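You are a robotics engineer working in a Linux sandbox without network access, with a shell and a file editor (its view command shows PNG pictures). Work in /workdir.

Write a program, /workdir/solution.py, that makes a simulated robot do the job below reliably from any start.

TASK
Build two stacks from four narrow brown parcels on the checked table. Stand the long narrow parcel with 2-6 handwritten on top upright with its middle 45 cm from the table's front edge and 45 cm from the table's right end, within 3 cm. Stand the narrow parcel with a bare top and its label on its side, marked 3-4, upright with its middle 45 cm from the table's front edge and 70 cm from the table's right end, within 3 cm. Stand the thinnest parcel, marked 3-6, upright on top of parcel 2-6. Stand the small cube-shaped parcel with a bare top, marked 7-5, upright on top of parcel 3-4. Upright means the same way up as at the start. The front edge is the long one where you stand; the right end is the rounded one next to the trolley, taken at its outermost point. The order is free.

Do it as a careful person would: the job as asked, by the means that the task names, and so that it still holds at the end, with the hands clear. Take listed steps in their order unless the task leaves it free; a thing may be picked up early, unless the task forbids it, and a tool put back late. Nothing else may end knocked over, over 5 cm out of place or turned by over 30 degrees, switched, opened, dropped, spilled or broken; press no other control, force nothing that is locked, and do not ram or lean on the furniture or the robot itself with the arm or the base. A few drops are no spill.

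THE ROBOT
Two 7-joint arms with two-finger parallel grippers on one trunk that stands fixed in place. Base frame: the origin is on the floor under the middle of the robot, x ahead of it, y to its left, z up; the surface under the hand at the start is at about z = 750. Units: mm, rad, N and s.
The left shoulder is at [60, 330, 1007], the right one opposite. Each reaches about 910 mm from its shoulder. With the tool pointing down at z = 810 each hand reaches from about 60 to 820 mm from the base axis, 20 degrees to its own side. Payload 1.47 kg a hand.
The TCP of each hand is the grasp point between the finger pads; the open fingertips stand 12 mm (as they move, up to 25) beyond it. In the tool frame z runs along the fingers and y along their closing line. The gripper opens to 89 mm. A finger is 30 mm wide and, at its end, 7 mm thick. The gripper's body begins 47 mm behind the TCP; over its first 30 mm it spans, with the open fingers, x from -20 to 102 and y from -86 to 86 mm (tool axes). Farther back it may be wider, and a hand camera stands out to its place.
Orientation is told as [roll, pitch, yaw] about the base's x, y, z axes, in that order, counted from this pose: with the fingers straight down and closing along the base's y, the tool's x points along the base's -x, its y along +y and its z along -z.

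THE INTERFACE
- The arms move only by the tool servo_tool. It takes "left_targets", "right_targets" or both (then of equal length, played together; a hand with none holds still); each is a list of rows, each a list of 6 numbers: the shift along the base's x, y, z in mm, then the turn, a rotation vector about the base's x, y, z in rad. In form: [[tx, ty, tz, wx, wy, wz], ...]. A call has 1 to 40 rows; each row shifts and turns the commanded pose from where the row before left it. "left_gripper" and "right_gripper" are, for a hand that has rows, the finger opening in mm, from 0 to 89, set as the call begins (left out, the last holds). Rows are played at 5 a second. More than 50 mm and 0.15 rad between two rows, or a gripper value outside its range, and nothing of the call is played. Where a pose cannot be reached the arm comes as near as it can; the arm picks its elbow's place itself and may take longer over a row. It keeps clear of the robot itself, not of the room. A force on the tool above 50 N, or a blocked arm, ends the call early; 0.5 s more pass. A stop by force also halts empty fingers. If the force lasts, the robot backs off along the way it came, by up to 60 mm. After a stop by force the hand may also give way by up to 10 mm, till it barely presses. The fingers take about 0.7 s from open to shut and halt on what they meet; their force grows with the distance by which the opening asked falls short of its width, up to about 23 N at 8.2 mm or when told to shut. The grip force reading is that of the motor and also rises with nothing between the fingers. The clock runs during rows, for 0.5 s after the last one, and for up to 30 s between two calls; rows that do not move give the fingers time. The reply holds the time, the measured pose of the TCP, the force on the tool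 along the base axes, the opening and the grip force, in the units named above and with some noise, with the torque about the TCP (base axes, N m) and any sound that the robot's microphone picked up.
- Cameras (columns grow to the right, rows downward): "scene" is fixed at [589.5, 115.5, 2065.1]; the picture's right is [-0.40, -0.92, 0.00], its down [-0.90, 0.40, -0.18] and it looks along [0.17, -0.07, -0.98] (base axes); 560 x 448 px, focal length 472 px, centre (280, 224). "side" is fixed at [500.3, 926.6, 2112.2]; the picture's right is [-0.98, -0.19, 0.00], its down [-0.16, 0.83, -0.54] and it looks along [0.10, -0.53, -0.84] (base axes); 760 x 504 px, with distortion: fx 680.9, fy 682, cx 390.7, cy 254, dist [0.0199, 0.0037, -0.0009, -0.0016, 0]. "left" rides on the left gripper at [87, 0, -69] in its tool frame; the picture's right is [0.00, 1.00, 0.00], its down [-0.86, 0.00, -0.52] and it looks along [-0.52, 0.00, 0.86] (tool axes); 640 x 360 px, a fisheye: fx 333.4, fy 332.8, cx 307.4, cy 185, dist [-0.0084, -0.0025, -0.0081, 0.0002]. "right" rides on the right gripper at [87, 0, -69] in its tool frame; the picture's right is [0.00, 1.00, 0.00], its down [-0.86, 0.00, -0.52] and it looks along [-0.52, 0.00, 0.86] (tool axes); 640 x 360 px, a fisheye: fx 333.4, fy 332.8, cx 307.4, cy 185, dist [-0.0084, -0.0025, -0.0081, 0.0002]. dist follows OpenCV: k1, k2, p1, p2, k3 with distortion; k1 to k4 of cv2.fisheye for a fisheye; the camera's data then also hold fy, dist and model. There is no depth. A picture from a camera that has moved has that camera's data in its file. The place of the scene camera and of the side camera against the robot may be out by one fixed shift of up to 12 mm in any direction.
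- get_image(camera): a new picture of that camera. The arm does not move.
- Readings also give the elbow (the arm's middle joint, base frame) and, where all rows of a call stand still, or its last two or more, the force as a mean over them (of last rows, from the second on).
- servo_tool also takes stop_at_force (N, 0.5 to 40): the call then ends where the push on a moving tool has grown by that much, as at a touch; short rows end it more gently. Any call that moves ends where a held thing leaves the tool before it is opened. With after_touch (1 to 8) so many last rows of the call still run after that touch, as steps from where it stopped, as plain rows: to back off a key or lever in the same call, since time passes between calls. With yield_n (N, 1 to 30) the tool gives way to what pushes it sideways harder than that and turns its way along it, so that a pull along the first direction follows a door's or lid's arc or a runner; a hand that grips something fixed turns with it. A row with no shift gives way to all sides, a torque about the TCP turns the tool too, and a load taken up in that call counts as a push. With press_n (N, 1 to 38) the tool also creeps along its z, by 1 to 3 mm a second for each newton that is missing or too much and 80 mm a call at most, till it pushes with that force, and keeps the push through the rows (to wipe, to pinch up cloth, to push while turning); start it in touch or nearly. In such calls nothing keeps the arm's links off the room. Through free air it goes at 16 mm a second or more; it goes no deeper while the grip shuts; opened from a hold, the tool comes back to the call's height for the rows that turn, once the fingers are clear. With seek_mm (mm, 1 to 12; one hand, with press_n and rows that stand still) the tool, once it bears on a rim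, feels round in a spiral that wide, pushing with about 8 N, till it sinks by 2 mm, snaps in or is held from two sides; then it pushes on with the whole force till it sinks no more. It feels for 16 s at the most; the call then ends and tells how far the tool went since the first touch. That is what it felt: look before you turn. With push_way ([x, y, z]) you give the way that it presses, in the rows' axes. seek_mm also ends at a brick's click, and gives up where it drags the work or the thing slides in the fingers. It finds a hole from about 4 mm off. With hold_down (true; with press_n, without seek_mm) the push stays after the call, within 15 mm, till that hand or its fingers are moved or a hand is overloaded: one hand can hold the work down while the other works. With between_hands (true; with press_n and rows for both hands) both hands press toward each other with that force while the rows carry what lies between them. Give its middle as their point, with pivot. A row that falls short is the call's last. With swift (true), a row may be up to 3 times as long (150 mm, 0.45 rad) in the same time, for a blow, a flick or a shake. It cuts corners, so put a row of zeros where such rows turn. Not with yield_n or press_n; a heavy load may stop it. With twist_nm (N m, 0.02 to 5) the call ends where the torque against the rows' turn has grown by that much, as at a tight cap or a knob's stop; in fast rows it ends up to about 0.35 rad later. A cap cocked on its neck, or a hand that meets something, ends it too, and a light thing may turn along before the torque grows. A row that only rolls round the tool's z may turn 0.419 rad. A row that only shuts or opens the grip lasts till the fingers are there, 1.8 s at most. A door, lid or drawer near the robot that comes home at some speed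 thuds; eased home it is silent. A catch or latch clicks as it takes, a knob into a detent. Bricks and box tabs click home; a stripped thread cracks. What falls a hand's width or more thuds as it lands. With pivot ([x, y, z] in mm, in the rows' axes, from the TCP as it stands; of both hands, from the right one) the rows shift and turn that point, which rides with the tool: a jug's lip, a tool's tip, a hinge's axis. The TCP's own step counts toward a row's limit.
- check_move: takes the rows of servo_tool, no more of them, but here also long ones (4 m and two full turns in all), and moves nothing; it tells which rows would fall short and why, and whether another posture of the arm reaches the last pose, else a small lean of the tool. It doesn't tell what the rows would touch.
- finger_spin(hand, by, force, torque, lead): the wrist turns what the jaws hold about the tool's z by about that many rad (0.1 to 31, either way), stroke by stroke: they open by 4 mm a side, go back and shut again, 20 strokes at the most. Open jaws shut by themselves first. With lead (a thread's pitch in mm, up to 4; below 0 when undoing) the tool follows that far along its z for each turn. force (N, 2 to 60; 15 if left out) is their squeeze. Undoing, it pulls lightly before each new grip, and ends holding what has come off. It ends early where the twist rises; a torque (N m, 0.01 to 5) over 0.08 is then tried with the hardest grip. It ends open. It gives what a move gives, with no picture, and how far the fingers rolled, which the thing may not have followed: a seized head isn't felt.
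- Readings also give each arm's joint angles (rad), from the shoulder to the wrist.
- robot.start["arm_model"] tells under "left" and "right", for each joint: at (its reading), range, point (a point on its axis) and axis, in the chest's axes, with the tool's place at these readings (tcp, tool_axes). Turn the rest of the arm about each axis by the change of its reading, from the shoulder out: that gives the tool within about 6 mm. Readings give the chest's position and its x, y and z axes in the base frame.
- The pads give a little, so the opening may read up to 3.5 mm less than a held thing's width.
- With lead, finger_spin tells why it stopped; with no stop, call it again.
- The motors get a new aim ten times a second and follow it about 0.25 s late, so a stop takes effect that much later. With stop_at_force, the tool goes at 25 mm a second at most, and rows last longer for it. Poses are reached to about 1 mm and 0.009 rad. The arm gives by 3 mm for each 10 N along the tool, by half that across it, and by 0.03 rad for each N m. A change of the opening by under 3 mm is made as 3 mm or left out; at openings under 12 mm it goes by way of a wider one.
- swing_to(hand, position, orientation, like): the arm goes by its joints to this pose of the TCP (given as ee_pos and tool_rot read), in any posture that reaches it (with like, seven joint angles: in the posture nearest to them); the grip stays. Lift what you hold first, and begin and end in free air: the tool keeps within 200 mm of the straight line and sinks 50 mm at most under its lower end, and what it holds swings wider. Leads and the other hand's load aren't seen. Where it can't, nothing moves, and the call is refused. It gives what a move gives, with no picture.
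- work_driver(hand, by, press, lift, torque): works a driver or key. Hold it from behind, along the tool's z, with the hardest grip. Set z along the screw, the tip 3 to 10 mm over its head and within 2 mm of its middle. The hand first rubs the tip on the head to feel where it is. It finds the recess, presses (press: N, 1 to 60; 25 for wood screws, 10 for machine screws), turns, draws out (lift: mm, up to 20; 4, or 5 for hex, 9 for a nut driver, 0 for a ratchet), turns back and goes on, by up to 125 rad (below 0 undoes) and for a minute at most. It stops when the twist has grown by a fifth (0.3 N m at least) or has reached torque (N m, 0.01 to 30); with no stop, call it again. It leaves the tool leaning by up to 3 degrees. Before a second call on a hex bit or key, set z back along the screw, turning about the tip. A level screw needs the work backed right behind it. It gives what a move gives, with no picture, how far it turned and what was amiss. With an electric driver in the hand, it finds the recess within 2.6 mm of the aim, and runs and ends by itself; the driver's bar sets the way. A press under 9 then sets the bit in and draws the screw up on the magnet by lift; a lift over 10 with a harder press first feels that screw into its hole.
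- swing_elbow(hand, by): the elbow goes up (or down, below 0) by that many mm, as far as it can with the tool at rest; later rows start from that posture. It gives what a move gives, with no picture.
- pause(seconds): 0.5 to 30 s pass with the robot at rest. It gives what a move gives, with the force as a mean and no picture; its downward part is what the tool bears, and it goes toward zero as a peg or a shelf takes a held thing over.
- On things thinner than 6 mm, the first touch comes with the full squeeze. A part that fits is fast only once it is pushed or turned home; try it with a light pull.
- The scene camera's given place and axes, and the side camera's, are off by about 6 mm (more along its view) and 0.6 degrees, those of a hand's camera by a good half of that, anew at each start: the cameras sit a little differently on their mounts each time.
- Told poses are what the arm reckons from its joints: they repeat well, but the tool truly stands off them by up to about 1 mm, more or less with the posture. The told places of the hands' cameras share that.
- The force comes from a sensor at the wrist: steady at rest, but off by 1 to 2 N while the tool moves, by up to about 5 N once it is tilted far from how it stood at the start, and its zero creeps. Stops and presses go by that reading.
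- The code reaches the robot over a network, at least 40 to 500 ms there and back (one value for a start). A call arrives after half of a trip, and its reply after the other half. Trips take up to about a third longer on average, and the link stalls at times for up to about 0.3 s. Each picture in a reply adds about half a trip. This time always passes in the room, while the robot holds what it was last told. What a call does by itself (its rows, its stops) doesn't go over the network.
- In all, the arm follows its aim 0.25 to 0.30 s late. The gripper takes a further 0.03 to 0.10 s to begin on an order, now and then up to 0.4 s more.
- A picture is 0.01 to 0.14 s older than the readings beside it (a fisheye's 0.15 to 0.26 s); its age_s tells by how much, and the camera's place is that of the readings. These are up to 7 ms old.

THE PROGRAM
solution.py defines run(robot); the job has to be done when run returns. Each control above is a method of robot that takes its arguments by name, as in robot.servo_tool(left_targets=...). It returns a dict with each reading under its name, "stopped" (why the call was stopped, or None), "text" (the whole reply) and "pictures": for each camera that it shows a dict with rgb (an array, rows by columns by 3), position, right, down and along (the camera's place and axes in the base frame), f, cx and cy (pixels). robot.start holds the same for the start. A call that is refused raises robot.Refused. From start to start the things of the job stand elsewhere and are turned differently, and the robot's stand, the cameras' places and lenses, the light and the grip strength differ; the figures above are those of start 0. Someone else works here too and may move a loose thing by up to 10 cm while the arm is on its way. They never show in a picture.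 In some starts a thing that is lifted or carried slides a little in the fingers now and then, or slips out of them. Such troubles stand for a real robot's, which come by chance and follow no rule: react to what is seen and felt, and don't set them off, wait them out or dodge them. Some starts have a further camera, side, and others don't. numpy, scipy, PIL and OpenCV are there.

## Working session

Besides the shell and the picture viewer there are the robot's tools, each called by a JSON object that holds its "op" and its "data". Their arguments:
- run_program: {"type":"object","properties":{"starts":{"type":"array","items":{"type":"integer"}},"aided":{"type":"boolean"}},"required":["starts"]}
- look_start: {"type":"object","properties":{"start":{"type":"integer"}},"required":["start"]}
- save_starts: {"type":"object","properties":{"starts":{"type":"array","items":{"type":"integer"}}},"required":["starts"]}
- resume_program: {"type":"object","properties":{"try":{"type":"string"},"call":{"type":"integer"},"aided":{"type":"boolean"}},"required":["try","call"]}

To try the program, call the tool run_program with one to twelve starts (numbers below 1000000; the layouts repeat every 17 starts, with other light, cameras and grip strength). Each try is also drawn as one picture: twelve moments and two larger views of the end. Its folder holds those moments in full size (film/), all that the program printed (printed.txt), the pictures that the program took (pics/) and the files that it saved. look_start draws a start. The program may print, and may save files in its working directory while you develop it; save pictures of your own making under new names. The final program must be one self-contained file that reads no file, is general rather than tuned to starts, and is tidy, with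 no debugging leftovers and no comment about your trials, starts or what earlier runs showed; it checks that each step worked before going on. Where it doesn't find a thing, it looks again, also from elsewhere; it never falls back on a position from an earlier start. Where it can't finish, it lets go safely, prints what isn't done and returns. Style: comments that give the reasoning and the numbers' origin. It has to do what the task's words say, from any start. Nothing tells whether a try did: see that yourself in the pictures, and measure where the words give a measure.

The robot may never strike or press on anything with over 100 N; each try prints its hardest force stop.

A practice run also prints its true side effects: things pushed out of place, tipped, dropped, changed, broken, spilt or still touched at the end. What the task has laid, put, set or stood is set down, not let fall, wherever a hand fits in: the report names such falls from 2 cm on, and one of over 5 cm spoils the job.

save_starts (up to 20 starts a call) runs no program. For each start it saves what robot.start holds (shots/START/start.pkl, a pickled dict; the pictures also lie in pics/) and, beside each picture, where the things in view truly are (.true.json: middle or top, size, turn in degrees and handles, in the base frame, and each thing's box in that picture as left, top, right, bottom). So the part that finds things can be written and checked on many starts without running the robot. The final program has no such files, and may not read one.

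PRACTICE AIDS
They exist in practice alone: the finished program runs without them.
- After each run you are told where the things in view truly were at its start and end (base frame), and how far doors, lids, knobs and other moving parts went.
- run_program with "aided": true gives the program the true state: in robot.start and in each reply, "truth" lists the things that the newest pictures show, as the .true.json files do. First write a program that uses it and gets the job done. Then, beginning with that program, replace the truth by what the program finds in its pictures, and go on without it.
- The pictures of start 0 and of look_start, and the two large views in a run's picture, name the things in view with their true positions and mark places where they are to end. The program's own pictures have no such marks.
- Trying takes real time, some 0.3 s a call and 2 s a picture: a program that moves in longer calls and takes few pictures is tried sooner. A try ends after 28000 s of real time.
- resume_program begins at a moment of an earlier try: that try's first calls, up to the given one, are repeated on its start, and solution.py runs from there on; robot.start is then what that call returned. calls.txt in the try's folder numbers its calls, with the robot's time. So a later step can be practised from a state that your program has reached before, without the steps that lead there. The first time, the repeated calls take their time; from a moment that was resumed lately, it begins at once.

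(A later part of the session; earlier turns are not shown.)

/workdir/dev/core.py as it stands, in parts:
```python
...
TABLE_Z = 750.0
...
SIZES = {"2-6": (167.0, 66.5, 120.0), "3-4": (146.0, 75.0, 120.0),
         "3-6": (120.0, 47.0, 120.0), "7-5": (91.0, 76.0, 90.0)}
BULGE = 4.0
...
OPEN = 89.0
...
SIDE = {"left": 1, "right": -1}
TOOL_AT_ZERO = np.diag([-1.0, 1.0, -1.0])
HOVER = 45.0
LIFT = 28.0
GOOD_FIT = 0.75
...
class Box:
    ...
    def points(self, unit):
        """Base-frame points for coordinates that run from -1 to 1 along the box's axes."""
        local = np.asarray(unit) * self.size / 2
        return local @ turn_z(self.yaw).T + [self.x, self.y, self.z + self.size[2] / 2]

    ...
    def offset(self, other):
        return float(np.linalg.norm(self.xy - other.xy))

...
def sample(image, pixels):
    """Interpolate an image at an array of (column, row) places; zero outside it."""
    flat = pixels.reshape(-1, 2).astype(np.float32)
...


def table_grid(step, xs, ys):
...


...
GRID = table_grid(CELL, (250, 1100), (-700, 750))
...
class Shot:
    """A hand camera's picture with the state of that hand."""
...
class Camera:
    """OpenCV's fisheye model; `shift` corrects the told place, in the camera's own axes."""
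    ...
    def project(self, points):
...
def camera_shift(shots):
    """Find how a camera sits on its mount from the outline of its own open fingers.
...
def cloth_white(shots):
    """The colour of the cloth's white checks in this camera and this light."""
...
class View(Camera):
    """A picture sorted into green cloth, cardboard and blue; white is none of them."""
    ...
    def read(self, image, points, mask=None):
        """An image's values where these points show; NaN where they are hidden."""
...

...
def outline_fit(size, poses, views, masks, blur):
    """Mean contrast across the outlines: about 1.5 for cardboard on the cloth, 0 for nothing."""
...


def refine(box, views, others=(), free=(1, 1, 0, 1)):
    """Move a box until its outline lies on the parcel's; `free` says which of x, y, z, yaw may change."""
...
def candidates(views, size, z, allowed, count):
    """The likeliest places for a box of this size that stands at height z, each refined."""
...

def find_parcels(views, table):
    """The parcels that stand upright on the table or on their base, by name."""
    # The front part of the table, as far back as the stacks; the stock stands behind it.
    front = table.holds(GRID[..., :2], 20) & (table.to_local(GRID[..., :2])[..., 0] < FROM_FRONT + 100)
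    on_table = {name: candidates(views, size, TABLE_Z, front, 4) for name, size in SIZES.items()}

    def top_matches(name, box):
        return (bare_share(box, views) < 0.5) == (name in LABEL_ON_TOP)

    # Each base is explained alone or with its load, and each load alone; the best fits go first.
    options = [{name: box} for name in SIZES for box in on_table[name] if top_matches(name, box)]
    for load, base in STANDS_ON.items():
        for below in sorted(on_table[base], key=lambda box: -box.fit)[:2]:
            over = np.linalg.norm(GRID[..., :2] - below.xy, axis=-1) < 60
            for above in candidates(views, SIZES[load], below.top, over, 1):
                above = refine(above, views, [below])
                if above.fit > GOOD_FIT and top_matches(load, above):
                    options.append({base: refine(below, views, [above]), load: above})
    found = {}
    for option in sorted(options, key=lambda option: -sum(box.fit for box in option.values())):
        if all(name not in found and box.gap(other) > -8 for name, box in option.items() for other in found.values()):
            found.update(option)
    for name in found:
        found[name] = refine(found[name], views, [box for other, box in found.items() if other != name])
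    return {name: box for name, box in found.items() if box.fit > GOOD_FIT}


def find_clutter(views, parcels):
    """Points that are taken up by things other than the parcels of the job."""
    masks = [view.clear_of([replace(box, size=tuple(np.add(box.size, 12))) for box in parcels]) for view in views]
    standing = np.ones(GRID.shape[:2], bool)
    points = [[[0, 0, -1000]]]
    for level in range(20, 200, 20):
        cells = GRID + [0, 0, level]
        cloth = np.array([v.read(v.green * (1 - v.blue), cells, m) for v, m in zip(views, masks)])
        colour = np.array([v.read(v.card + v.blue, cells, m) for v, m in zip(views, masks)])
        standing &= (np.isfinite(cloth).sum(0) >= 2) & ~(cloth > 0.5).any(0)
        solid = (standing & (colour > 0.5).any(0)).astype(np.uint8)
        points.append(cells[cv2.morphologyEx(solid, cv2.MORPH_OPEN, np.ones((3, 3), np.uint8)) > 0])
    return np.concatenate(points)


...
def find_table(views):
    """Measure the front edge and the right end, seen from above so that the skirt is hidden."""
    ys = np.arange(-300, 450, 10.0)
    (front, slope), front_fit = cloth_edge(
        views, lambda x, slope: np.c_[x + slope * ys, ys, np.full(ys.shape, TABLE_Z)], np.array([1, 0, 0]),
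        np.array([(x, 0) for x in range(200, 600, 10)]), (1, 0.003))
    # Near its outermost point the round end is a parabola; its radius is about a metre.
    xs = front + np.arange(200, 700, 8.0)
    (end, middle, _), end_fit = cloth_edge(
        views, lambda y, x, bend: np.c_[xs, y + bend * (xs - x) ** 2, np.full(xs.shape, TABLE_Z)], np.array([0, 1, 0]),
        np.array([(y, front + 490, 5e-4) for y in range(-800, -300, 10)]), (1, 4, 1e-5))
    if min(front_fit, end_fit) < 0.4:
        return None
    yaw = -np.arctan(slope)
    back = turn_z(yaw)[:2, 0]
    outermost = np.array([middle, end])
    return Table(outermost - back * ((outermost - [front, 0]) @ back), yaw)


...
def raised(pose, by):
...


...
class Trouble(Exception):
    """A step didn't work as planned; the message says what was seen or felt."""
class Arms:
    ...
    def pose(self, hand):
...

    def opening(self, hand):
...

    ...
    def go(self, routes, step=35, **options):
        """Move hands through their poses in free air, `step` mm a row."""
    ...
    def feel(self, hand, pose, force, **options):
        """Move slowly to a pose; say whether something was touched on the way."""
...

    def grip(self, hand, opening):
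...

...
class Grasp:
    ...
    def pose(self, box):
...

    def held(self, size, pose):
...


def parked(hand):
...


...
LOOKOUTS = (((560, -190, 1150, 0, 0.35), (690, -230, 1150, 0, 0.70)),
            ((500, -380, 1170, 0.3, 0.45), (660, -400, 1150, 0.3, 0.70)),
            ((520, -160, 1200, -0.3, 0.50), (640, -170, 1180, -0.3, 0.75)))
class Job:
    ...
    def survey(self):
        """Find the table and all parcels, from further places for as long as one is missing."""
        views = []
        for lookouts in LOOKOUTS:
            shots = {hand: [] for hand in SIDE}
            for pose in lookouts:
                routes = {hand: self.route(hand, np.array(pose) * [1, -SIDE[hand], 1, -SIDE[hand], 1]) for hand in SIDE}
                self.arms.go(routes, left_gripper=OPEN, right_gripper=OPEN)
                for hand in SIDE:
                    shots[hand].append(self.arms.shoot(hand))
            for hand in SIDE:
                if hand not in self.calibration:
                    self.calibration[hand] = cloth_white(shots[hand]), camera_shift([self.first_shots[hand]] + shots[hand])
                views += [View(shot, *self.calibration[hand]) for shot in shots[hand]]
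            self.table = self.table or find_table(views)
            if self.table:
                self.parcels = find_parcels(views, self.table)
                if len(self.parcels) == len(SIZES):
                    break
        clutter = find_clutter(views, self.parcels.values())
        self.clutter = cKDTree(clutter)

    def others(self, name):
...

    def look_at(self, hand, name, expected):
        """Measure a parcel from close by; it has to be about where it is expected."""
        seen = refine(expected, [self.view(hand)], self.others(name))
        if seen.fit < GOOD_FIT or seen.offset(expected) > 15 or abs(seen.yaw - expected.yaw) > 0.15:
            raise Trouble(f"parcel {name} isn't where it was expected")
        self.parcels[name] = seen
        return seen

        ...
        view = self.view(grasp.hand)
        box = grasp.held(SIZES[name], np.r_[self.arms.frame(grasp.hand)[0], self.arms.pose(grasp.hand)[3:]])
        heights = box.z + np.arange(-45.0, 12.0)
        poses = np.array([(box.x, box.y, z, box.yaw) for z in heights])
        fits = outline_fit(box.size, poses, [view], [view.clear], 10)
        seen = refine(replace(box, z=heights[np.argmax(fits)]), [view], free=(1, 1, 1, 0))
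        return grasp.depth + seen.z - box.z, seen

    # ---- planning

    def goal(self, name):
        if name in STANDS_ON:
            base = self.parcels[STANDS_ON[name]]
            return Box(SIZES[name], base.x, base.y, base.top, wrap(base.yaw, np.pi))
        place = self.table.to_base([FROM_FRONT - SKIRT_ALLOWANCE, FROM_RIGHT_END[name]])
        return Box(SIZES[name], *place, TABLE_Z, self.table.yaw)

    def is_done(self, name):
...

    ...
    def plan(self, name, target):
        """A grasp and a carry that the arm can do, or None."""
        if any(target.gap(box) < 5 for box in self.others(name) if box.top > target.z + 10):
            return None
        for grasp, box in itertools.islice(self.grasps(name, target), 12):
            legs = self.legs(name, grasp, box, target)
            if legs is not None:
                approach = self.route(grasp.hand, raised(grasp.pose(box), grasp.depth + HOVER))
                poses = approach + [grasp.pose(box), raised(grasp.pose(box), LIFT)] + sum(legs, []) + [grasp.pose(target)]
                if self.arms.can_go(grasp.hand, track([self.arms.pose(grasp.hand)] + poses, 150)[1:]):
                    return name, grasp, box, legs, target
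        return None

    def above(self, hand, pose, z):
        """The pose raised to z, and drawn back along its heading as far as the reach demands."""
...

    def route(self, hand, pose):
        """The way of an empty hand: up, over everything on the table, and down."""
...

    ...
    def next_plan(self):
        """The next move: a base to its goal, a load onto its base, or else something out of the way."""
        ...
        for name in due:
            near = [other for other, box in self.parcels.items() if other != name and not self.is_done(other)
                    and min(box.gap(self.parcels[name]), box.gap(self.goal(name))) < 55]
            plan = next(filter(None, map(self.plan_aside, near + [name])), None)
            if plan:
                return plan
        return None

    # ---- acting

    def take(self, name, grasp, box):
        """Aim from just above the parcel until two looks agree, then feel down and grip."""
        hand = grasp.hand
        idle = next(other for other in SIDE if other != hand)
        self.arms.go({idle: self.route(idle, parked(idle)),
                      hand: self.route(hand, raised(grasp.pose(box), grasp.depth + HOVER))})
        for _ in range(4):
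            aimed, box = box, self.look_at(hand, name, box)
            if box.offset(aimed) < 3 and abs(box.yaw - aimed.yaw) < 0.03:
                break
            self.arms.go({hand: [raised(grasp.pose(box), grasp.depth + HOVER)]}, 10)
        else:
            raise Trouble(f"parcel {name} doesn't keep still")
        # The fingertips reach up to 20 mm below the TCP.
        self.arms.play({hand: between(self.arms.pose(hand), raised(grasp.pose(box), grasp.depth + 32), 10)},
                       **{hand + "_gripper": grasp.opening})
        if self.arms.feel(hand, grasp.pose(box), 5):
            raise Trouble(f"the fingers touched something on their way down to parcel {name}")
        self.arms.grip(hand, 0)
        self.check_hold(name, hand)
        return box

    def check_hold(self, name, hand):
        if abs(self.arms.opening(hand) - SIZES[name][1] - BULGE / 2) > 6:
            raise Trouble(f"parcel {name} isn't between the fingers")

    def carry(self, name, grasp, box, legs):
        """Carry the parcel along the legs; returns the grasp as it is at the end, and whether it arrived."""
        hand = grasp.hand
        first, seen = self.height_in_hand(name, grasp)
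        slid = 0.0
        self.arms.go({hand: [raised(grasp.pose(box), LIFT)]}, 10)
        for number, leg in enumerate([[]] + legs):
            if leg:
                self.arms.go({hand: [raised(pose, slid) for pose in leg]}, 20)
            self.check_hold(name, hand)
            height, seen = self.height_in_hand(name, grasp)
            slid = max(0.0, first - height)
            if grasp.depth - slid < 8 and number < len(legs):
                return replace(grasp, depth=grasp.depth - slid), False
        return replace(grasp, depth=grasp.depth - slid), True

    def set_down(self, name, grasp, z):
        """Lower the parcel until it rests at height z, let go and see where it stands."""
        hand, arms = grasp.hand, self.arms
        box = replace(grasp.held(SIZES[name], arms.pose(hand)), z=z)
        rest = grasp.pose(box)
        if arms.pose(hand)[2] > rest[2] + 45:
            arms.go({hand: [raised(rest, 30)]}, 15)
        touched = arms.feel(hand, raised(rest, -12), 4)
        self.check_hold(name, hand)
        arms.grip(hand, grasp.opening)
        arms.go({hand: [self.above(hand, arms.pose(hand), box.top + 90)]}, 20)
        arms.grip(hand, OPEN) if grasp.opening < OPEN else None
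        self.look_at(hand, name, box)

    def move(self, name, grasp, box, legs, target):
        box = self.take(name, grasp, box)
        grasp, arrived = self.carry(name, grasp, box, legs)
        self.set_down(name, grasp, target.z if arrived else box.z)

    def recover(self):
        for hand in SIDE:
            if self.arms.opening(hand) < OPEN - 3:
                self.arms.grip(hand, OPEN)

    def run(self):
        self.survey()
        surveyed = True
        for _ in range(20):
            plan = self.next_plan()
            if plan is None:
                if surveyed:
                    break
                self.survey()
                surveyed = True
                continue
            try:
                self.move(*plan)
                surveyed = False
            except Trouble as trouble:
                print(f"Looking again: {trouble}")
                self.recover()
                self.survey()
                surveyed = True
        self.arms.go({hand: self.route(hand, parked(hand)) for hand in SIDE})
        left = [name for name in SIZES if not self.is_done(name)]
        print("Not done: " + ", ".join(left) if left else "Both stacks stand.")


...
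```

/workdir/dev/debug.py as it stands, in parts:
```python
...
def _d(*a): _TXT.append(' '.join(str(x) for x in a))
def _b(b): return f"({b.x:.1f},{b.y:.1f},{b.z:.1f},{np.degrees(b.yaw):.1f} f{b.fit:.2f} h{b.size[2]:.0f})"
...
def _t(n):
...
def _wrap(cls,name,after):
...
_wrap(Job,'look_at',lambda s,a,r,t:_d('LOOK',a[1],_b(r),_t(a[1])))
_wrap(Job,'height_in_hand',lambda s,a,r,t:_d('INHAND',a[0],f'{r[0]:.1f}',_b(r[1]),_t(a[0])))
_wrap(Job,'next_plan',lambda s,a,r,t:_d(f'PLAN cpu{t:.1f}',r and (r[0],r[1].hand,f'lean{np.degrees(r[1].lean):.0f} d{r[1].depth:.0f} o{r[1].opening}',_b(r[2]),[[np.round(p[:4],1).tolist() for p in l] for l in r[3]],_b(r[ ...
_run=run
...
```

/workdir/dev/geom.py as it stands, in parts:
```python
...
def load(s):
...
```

```bash
cd /workdir; ls runs/007_start2 runs/007_start2/pics; cat > dev/rp.py <<'E'
import sys,pickle,numpy as np,cv2
sys.path.insert(0,'/workdir/dev')
import core
from core import *
def shots_of(run):
    log=pickle.load(open(f'/workdir/runs/{run}/log.pkl','rb'))
    out=[]; last=log[0][2]
    def frame(r,h):
        return np.array(r[h+'_ee_pos'],float), Rotation.from_euler('xyz',r[h+'_tool_rot']).as_matrix()@TOOL_AT_ZERO
    first={h:Shot(last['pictures'][h],*frame(last,h),last[h+'_width']) for h in SIDE}
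    for i,(n,kw,r) in enumerate(log):
        if 'left_ee_pos' in r: last=r
        if n=='get_image' and kw['camera'] in SIDE:
            h=kw['camera']; out.append((i,h,Shot(r['pictures'][h],*frame(last,h),last[h+'_width'])))
    return log,first,out
def calib(first,out,n=4):
    cal={}
    for h in SIDE:
        s=[x for i,hh,x in out[:n] if hh==h]
        cal[h]=cloth_white(s),camera_shift([first[h]]+s)
    return cal
E
cat > dev/t7.py <<'E'
from rp import *
log,first,out=shots_of('007_start2')
cal=calib(first,out)
print(cal)
views=[View(s,*cal[h]) for i,h,s in out]
rows=[]
for k in range(0,4,2):
    rows.append(np.hstack([out[k][2].picture['rgb'],out[k+1][2].picture['rgb']]))
    rows.append(np.hstack([(np.dstack([v.card,v.green,v.blue])*255*(0.3+0.7*v.clear[...,None])).astype(np.uint8) for v in views[k:k+2]]))
cv2.imwrite('/tmp/a.png',np.vstack(rows)[...,::-1])
print([t for t in log[0][2]['truth'] if t['name']=='table'])
E
cd dev; python t7.py
```

```text
runs/007_start2:
calls.txt
debug.txt
film
film.png
log.pkl
pics
printed.txt
solution.py

runs/007_start2/pics:
000_left.json
000_left.png
000_right.json
000_right.png
000_scene.json
000_scene.png
000_side.json
000_side.png
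003_left.json
003_left.png
004_right.json
004_right.png
006_left.json
006_left.png
007_right.json
007_right.png
010_left.json
010_left.png
011_right.json
011_right.png
013_left.json
013_left.png
014_right.json
014_right.png
017_left.json
017_left.png
018_right.json
018_right.png
020_left.json
020_left.png
021_right.json
021_right.png
{'left': (array([ 99.98967 , 107.951904, 114.49527 ], dtype=float32), array([-1.125, -4.125,  4.25 ])), 'right': (array([102.19107 , 112.0779  , 120.473915], dtype=float32), array([3.375, 2.625, 6.5  ]))}
[]
```

View /tmp/a.png

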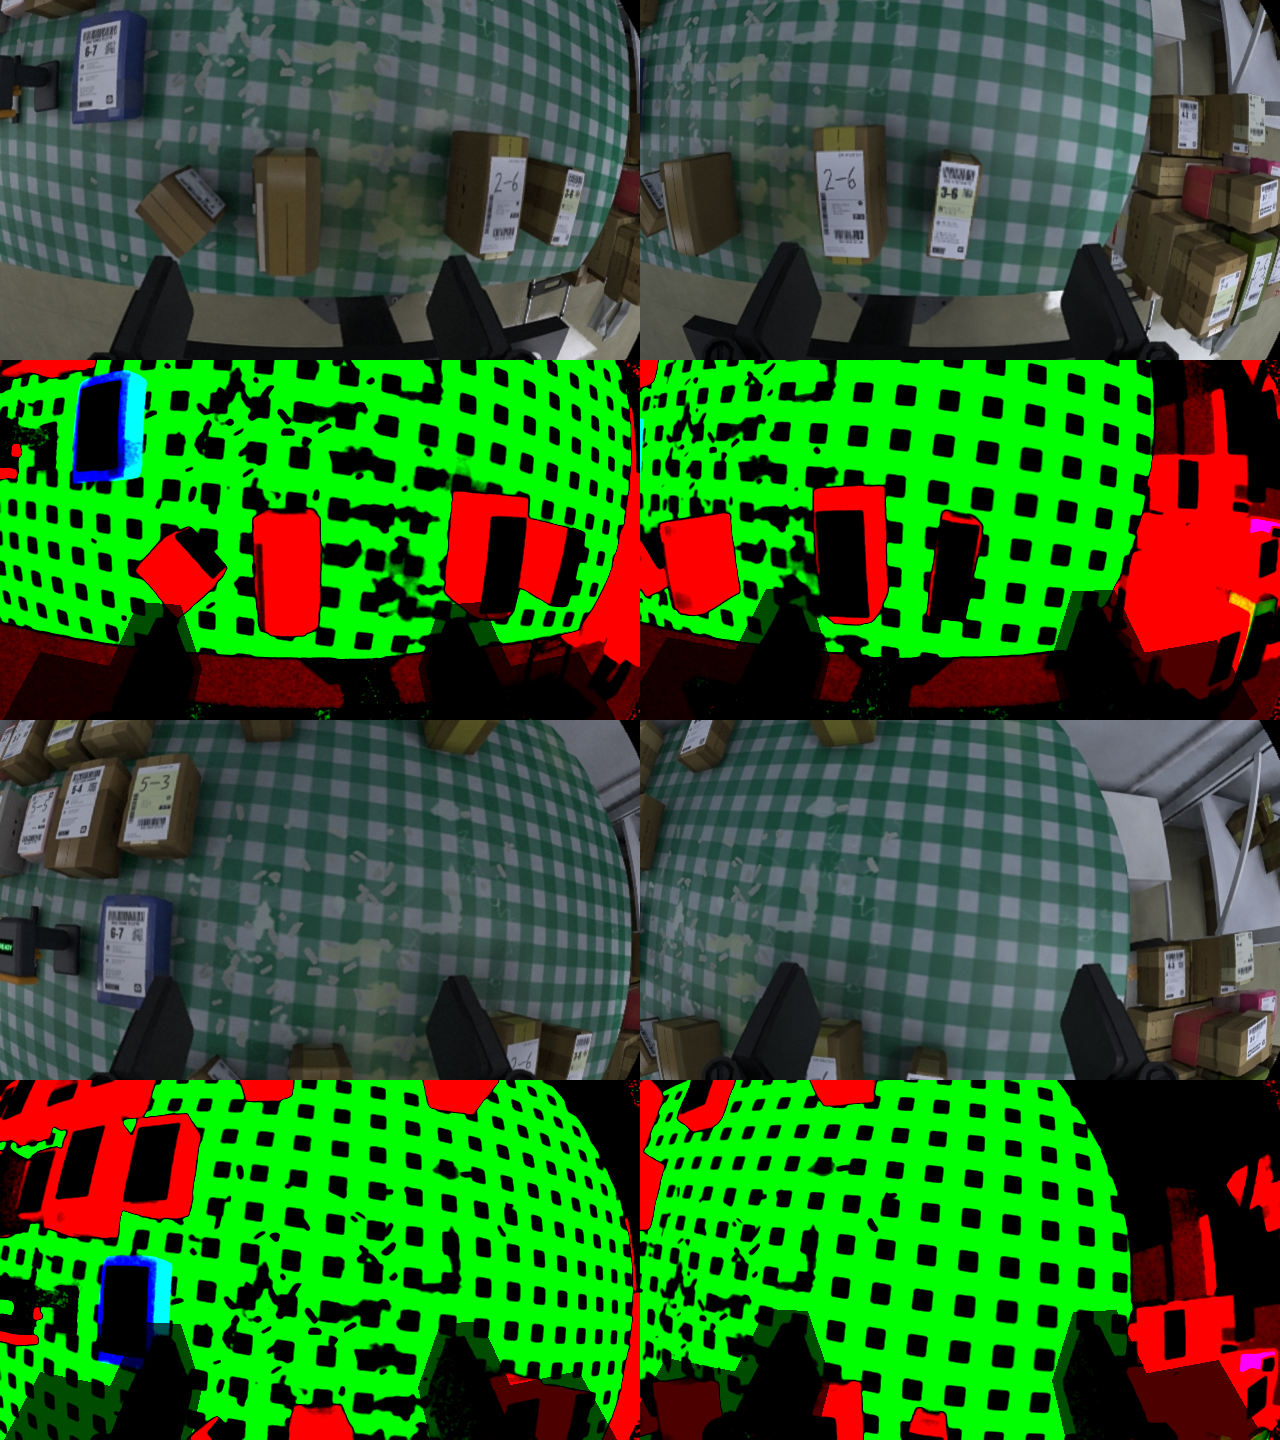

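```bash
cd /workdir/dev; cat > t8.py <<'E'
from rp import *
log,first,out=shots_of('007_start2')
cal=calib(first,out)
views=[View(s,*cal[h]) for i,h,s in out[:4]]
f=core.cloth_edge
def g(*a):
    r=f(*a); print(r); return r
core.cloth_edge=g
print(find_table(views))
for t in log[0][2]['truth']: print(t['name'],{k:v for k,v in t.items() if k in('top','centre','size','yaw')})
E
python t8.py; cat ../shots/2/pics/000_scene.true.json | head -c 2500
```

```text
(array([3.3175e+02, 4.6875e-03]), 0.5243249947684152)
(array([-5.44875e+02,  7.99750e+02,  7.30000e-04]), 0.37680871360784823)
None
parcel {'centre': [527.0, -69.0, 810.0], 'size': [70.0, 170.0, 120.0], 'yaw': -90.0}
sorting table {'top': [910.0, 60.0, 750.0], 'size': [840.0, 600.0], 'yaw': -90.0}
parcel {'centre': [506.0, 214.0, 810.0], 'size': [79.0, 149.0, 120.0], 'yaw': -90.0}
parcel {'centre': [512.0, -201.0, 810.0], 'size': [122.0, 48.0, 120.0], 'yaw': 171.0}
parcel {'centre': [496.0, 370.0, 795.0], 'size': [81.0, 94.0, 90.0], 'yaw': 131.0}
{"time_s": 0.0, "things": [{"name": "parcel", "centre": [527.0, -69.0, 810.0], "size": [70.0, 170.0, 120.0], "yaw": -90.0, "tilt": 0, "foot_top_z": [750.0, 870.0], "box": [277, 241, 326, 303]}, {"name": "sorting table", "top": [910.0, 60.0, 750.0], "size": [840.0, 600.0], "yaw": -90.0}, {"name": "parcel", "centre": [506.0, 214.0, 810.0], "size": [79.0, 149.0, 120.0], "yaw": -90.0, "tilt": 0, "foot_top_z": [750.0, 870.0], "box": [193, 296, 245, 357]}, {"name": "parcel", "centre": [512.0, -201.0, 810.0], "size": [122.0, 48.0, 120.0], "yaw": 171.0, "tilt": 0, "foot_top_z": [750.0, 870.0], "box": [327, 231, 361, 277]}, {"name": "parcel", "centre": [496.0, 370.0, 795.0], "size": [81.0, 94.0, 90.0], "yaw": 131.0, "tilt": 0, "foot_top_z": [750.0, 840.0], "box": [153, 333, 198, 376]}]}
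```

```bash
cd /workdir/dev; cat > t9.py <<'E'
from rp import *
log,first,out=shots_of('007_start2')
cal=calib(first,out)
ims=[]
for k in (1,3,5,7):
    i,h,s=out[k]; c=Camera(s.picture,cal[h][1])
    g=table_grid(2,(200,1300),(-700,-60))[::-1,::-1]
    im=sample(s.picture['rgb'],c.project(g)).copy()
    def px(x,y): return (int((-60-2-y)/2),int((1300-2-x)/2))
    cv2.line(im,px(332,-60),px(332,-700),(255,0,0),1); cv2.line(im,px(200,-545),px(1300,-545),(255,0,0),1)
    ims.append(im)
cv2.imwrite('/tmp/a.png',np.clip(np.hstack(ims)[...,::-1]*1.5,0,255).astype(np.uint8))
E
python t9.py
```

```text
(no output)
```

View /tmp/a.png

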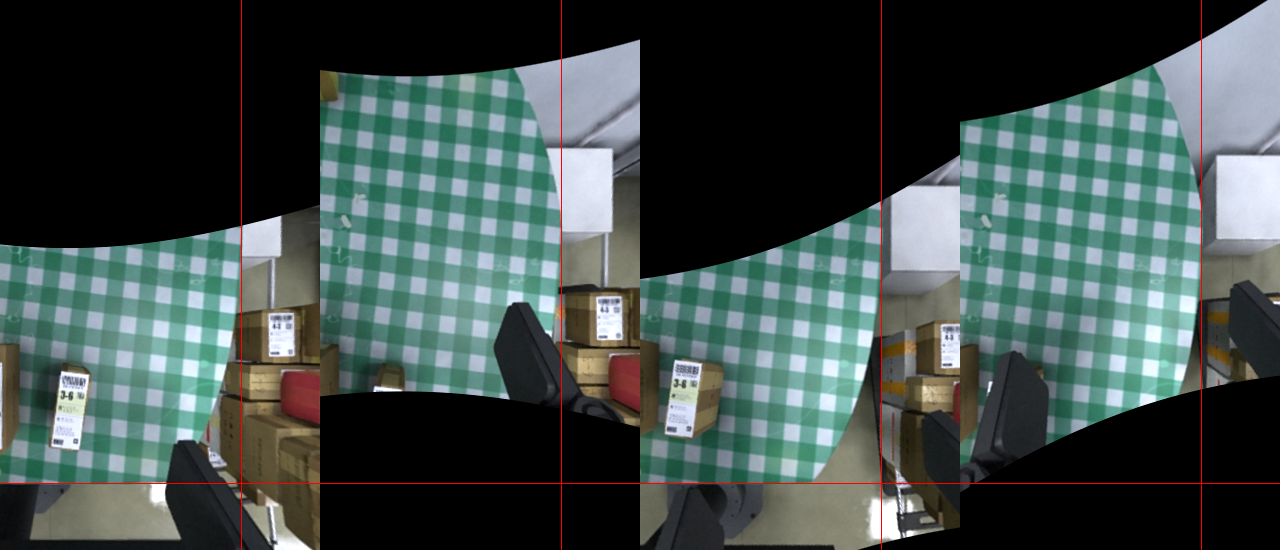

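```bash
cd /workdir/dev; python - <<'E'
s=open('core.py').read()
s=s.replace("if min(front_fit, end_fit) < 0.4:","if min(front_fit, end_fit) < 0.2:")
# priors in find_parcels
s=s.replace('''def find_parcels(views, table):
    """The parcels that stand upright on the table or on their base, by name."""''','''def find_parcels(views, table, last_seen):
    """The parcels that stand upright on the table or on their base, by name."""''')
s=s.replace('''    on_table = {name: candidates(views, size, TABLE_Z, front, 4) for name, size in SIZES.items()}
''','''    on_table = {name: candidates(views, size, TABLE_Z, front, 4) for name, size in SIZES.items()}
    for name, box in last_seen.items():
        if box.z == TABLE_Z:
            on_table[name].append(refine(box, views, [b for other, b in last_seen.items() if other != name]))
''')
s=s.replace("find_parcels(views, self.table)","find_parcels(views, self.table, last_seen)")
s=s.replace('''        views = []
        for lookouts in LOOKOUTS:''','''        views, last_seen = [], self.parcels
        for lookouts in LOOKOUTS:''')
a=s.index("    def look_at(self"); b=s.index("    # ---- planning")
s=s[:a]+'''    def look_at(self, view, name, expected):
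        """Measure a parcel from close by; it has to be about where it is expected."""
        seen = refine(expected, [view], self.others(name))
        if seen.fit < GOOD_FIT or seen.offset(expected) > 15 or abs(seen.yaw - expected.yaw) > 0.15:
            raise Trouble(f"parcel {name} isn't where it was expected")
        self.parcels[name] = seen
        return seen

    def look_in_hand(self, view, name, grasp):
        """Measure the held parcel; the lower it hangs, the narrower it looks."""
        box = grasp.held(SIZES[name], self.arms.pose(grasp.hand))
        heights = box.z + np.arange(-45.0, 12.0)
        poses = np.array([(box.x, box.y, z, box.yaw) for z in heights])
        fits = outline_fit(box.size, poses, [view], [view.clear], 10)
        self.parcels[name] = refine(replace(box, z=heights[np.argmax(fits)]), [view], free=(1, 1, 1, 0))
        return self.parcels[name]

'''+s[b:]
a=s.index("    # ---- acting")
s=s[:a]+'''    # ---- acting

    def holds(self, hand, name):
        return abs(self.arms.opening(hand) - SIZES[name][1] - BULGE / 2) < 6

    def take(self, name, grasp, box):
        """Aim from just above the parcel until two looks agree, then feel down and grip."""
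        hand, arms = grasp.hand, self.arms
        idle = next(other for other in SIDE if other != hand)
        arms.go({idle: self.route(idle, parked(idle)),
                 hand: self.route(hand, raised(grasp.pose(box), grasp.depth + HOVER))})
        for _ in range(4):
            aimed, box = box, self.look_at(self.view(hand), name, box)
            if box.offset(aimed) < 3 and abs(box.yaw - aimed.yaw) < 0.03:
                break
            arms.go({hand: [raised(grasp.pose(box), grasp.depth + HOVER)]}, 10)
        else:
            raise Trouble(f"parcel {name} doesn't keep still")
        # The fingertips reach up to 20 mm below the TCP.
        arms.go({hand: [raised(grasp.pose(box), grasp.depth + 32)]}, 10, **{hand + "_gripper": grasp.opening})
        if arms.feel(hand, grasp.pose(box), 5):
            raise Trouble(f"the fingers touched something on their way down to parcel {name}")
        arms.grip(hand, 0)
        seen = self.look_in_hand(self.view(hand), name, grasp)
        if not self.holds(hand, name) or seen.offset(box) > 15:
            arms.grip(hand, grasp.opening)
            raise Trouble(f"parcel {name} isn't squarely between the fingers")
        return box, seen.z - box.z

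    def set_down(self, name, grasp):
        """Lower the held parcel until what is under it bears it, and let go."""
        hand, arms = grasp.hand, self.arms
        box = grasp.held(SIZES[name], arms.pose(hand))
        under = [other.top for other in self.others(name) if other.offset(box) < other.size[1] / 2]
        box = replace(box, z=max([TABLE_Z] + under))
        rest = grasp.pose(box)
        if arms.pose(hand)[2] > rest[2] + LIFT + 15:
            arms.go({hand: [raised(rest, LIFT)]}, 15)
        # 4 N is more than any of the parcels weighs, and than the sensor's error in motion.
        if not arms.feel(hand, raised(rest, -15), 4):
            raise Trouble(f"nothing bears parcel {name}")
        arms.grip(hand, grasp.opening)
        return box

    def move(self, name, grasp, box, legs):
        """Take a parcel, carry it along the legs, set it down and see where it stands."""
        hand, arms = grasp.hand, self.arms
        box, bias = self.take(name, grasp, box)
        legs = [[raised(grasp.pose(box), LIFT)]] + legs
        hold, aim = grasp, np.zeros(5)
        try:
            for leg in legs:
                refuge = arms.pose(hand)
                arms.go({hand: [raised(pose, grasp.depth - hold.depth) + aim for pose in leg]}, 20)
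                if not self.holds(hand, name):
                    raise Trouble(f"parcel {name} has slipped out")
                view = self.view(hand)
                seen = self.look_in_hand(view, name, grasp)
                hold = replace(grasp, depth=min(grasp.depth, seen.top - bias - arms.pose(hand)[2]))
                if hold.depth < 8:
                    break
            box = self.set_down(name, hold)
        except Trouble:
            if self.holds(hand, name):
                arms.go({hand: [raised(arms.pose(hand), 15), refuge]}, 15)
                self.set_down(name, hold)
            arms.grip(hand, grasp.opening)
            raise
        arms.go({hand: [self.above(hand, arms.pose(hand), box.top + 90)]}, 20)
        arms.grip(hand, OPEN)
        self.look_at(self.view(hand), name, box)

    def run(self):
        """Make one move after the other; look everything over first, after any trouble, and last."""
        in_doubt, moved = True, False
        for _ in range(24):
            try:
                if in_doubt:
                    self.survey()
                    in_doubt = moved = False
                plan = self.next_plan()
                if plan:
                    moved = True
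                    self.move(*plan)
                elif moved:
                    in_doubt = True
                else:
                    break
            except Trouble as trouble:
                print(f"Looking again: {trouble}")
                in_doubt = True
        self.arms.go({hand: self.route(hand, parked(hand)) for hand in SIDE})
        left = [name for name in SIZES if not self.is_done(name)]
        print("Not done: " + ", ".join(left) if left else "Both stacks stand.")


def run(robot):
    Job(robot).run()
'''
s=s.replace("return name, grasp, box, legs, target","return name, grasp, box, legs")
open('core.py','w').write(s)
d=open('debug.py').read()
d=d.replace("_wrap(Job,'height_in_hand',lambda s,a,r,t:_d('INHAND',a[0],f'{r[0]:.1f}',_b(r[1]),_t(a[0])))","_wrap(Job,'look_in_hand',lambda s,a,r,t:_d('INHAND',a[1],_b(r),_t(a[1])))\nfor _n in('take','set_down','move'): _wrap(Job,_n,lambda *a:None)")
d=d.replace(",_b(r[4]))))",")))")
open('debug.py','w').write(d)
E
cat > t10.py <<'E'
from rp import *
import time
log,first,out=shots_of('007_start2')
cal=calib(first,out)
views=[View(s,*cal[h]) for i,h,s in out[:4]]
t=time.time();T=find_table(views);print(T,time.time()-t)
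t=time.time();P=find_parcels(views,T,{});print(time.time()-t)
for k,v in P.items(): print(k,v)
t=time.time();C=find_clutter(views,P.values());print(len(C),time.time()-t)
im=np.zeros(GRID.shape[:2]+(3,),np.uint8)
for p in C[1:]:
    im[int((p[0]-250)/5),int((p[1]+700)/5)]=min(255,60+p[2]-750)
for b in P.values():
    c=b.points([(1,1,0),(1,-1,0),(-1,-1,0),(-1,1,0)])
    cv2.polylines(im,[np.c_[(c[:,1]+700)/5,(c[:,0]-250)/5].astype(np.int32)],True,(0,0,255))
cv2.imwrite('/tmp/a.png',cv2.resize(im[::-1,::-1],None,fx=3,fy=3,interpolation=0))
E
python t10.py; cd ..; cat dev/core.py dev/debug.py > solution.py
```

```text
Table(corner=array([ 329.20623753, -542.66932611]), yaw=np.float64(-0.0046874656681772245)) 0.26962780952453613
3.900059461593628
3-4 Box(size=(146.0, 75.0, 120.0), x=np.float64(506.625), y=np.float64(215.75), z=np.float64(750.0), yaw=np.float64(0.016875), fit=1.182071297147309)
2-6 Box(size=(167.0, 66.5, 120.0), x=np.float64(527.5), y=np.float64(-66.25), z=np.float64(750.0), yaw=np.float64(-0.011250000000000003), fit=1.1804314442352108)
7-5 Box(size=(91.0, 76.0, 90.0), x=np.float64(498.0), y=np.float64(370.625), z=np.float64(750.0), yaw=np.float64(0.7144984694978735), fit=1.0827690738488922)
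3-6 Box(size=(120.0, 47.0, 120.0), x=np.float64(511.0), y=np.float64(-198.375), z=np.float64(750.0), yaw=np.float64(2.9656929596902186), fit=0.86100375117134)
13386 0.2979397773742676
```

View /tmp/a.png

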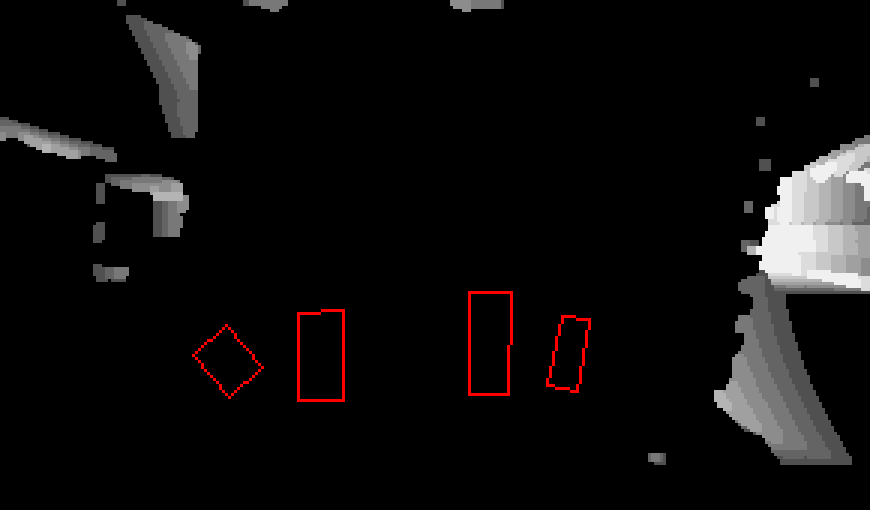

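```bash
cd /workdir; python - <<'E'
s=open('dev/core.py').read()
s=s.replace("def find_clutter(views, parcels):","def find_clutter(views, table, parcels):")
s=s.replace("standing = np.ones(GRID.shape[:2], bool)","standing = table.holds(GRID[..., :2], 35)")
s=s.replace('''        clutter = find_clutter(views, self.parcels.values())
        self.clutter = cKDTree(clutter)''','''        if not self.table:
            raise Trouble("the table's edges don't show")
        self.clutter = cKDTree(find_clutter(views, self.table, self.parcels.values()))''')
open('dev/core.py','w').write(s)
E
cat dev/core.py dev/debug.py > solution.py
```

```text
(no output)
```

{"op": "run_program", "data": {"starts": [2,0], "aided": true}}

```text
start 2: the program ran to its end; ended at 125 s after 85 calls; force stops 0; side effects: none; picture: runs/008_start2/film.png
truly, at the start (base frame, mm): parcel middle [527.0, -69.0, 810.0], turned -90.0 degrees; sorting table top [910.0, 60.0, 750.0], turned -90.0 degrees; parcel middle [506.0, 214.0, 810.0], turned -90.0 degrees; parcel middle [512.0, -201.0, 810.0], turned 171.0 degrees; parcel middle [496.0, 370.0, 795.0], turned 131.0 degrees
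truly, at the end (base frame, mm): parcel middle [763.0, -95.0, 810.0], turned -90.0 degrees; sorting table top [910.0, 60.0, 750.0], turned -90.0 degrees; parcel middle [765.0, 156.0, 810.0], turned -90.0 degrees; parcel middle [763.0, -94.0, 930.0], turned 180.0 degrees; parcel middle [767.0, 156.0, 915.0], turned 90.0 degrees
truly, parts that move: scanner trigger slides from 0 (shut) to 5 (open) mm: -0 at the start, -0 to -0 on the way, -0 at the end
Both stacks stand.

start 0: the program ran to its end; ended at 319 s after 210 calls; force stops 0; side effects: none; picture: runs/008_start0/film.png
truly, at the start (base frame, mm): parcel middle [584.0, -19.0, 810.0], turned -90.0 degrees; sorting table top [960.0, 60.0, 750.0], turned -90.0 degrees; parcel middle [565.0, 239.0, 810.0], turned -90.0 degrees; parcel middle [568.0, -224.0, 810.0], turned -43.0 degrees; parcel middle [599.0, 379.0, 795.0], turned -33.0 degrees
truly, at the end (base frame, mm): parcel middle [818.0, -97.0, 810.0], turned -90.0 degrees; sorting table top [960.0, 60.0, 750.0], turned -90.0 degrees; parcel middle [816.0, 152.0, 810.0], turned -90.0 degrees; parcel middle [822.0, -94.0, 930.0], turned 0.0 degrees; parcel middle [818.0, 154.0, 915.0], turned -90.0 degrees
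truly, parts that move: scanner trigger slides from 0 (shut) to 5 (open) mm: -0 at the start, -0 to -0 on the way, -0 at the end
Looking again: parcel 2-6 isn't where it was expected
Looking again: parcel 3-4 isn't where it was expected
Looking again: parcel 3-4 isn't where it was expected
Looking again: stopped in row 7 (right hand): the held thing left the tool; the commanded pose is now the measured one
Both stacks stand.
```

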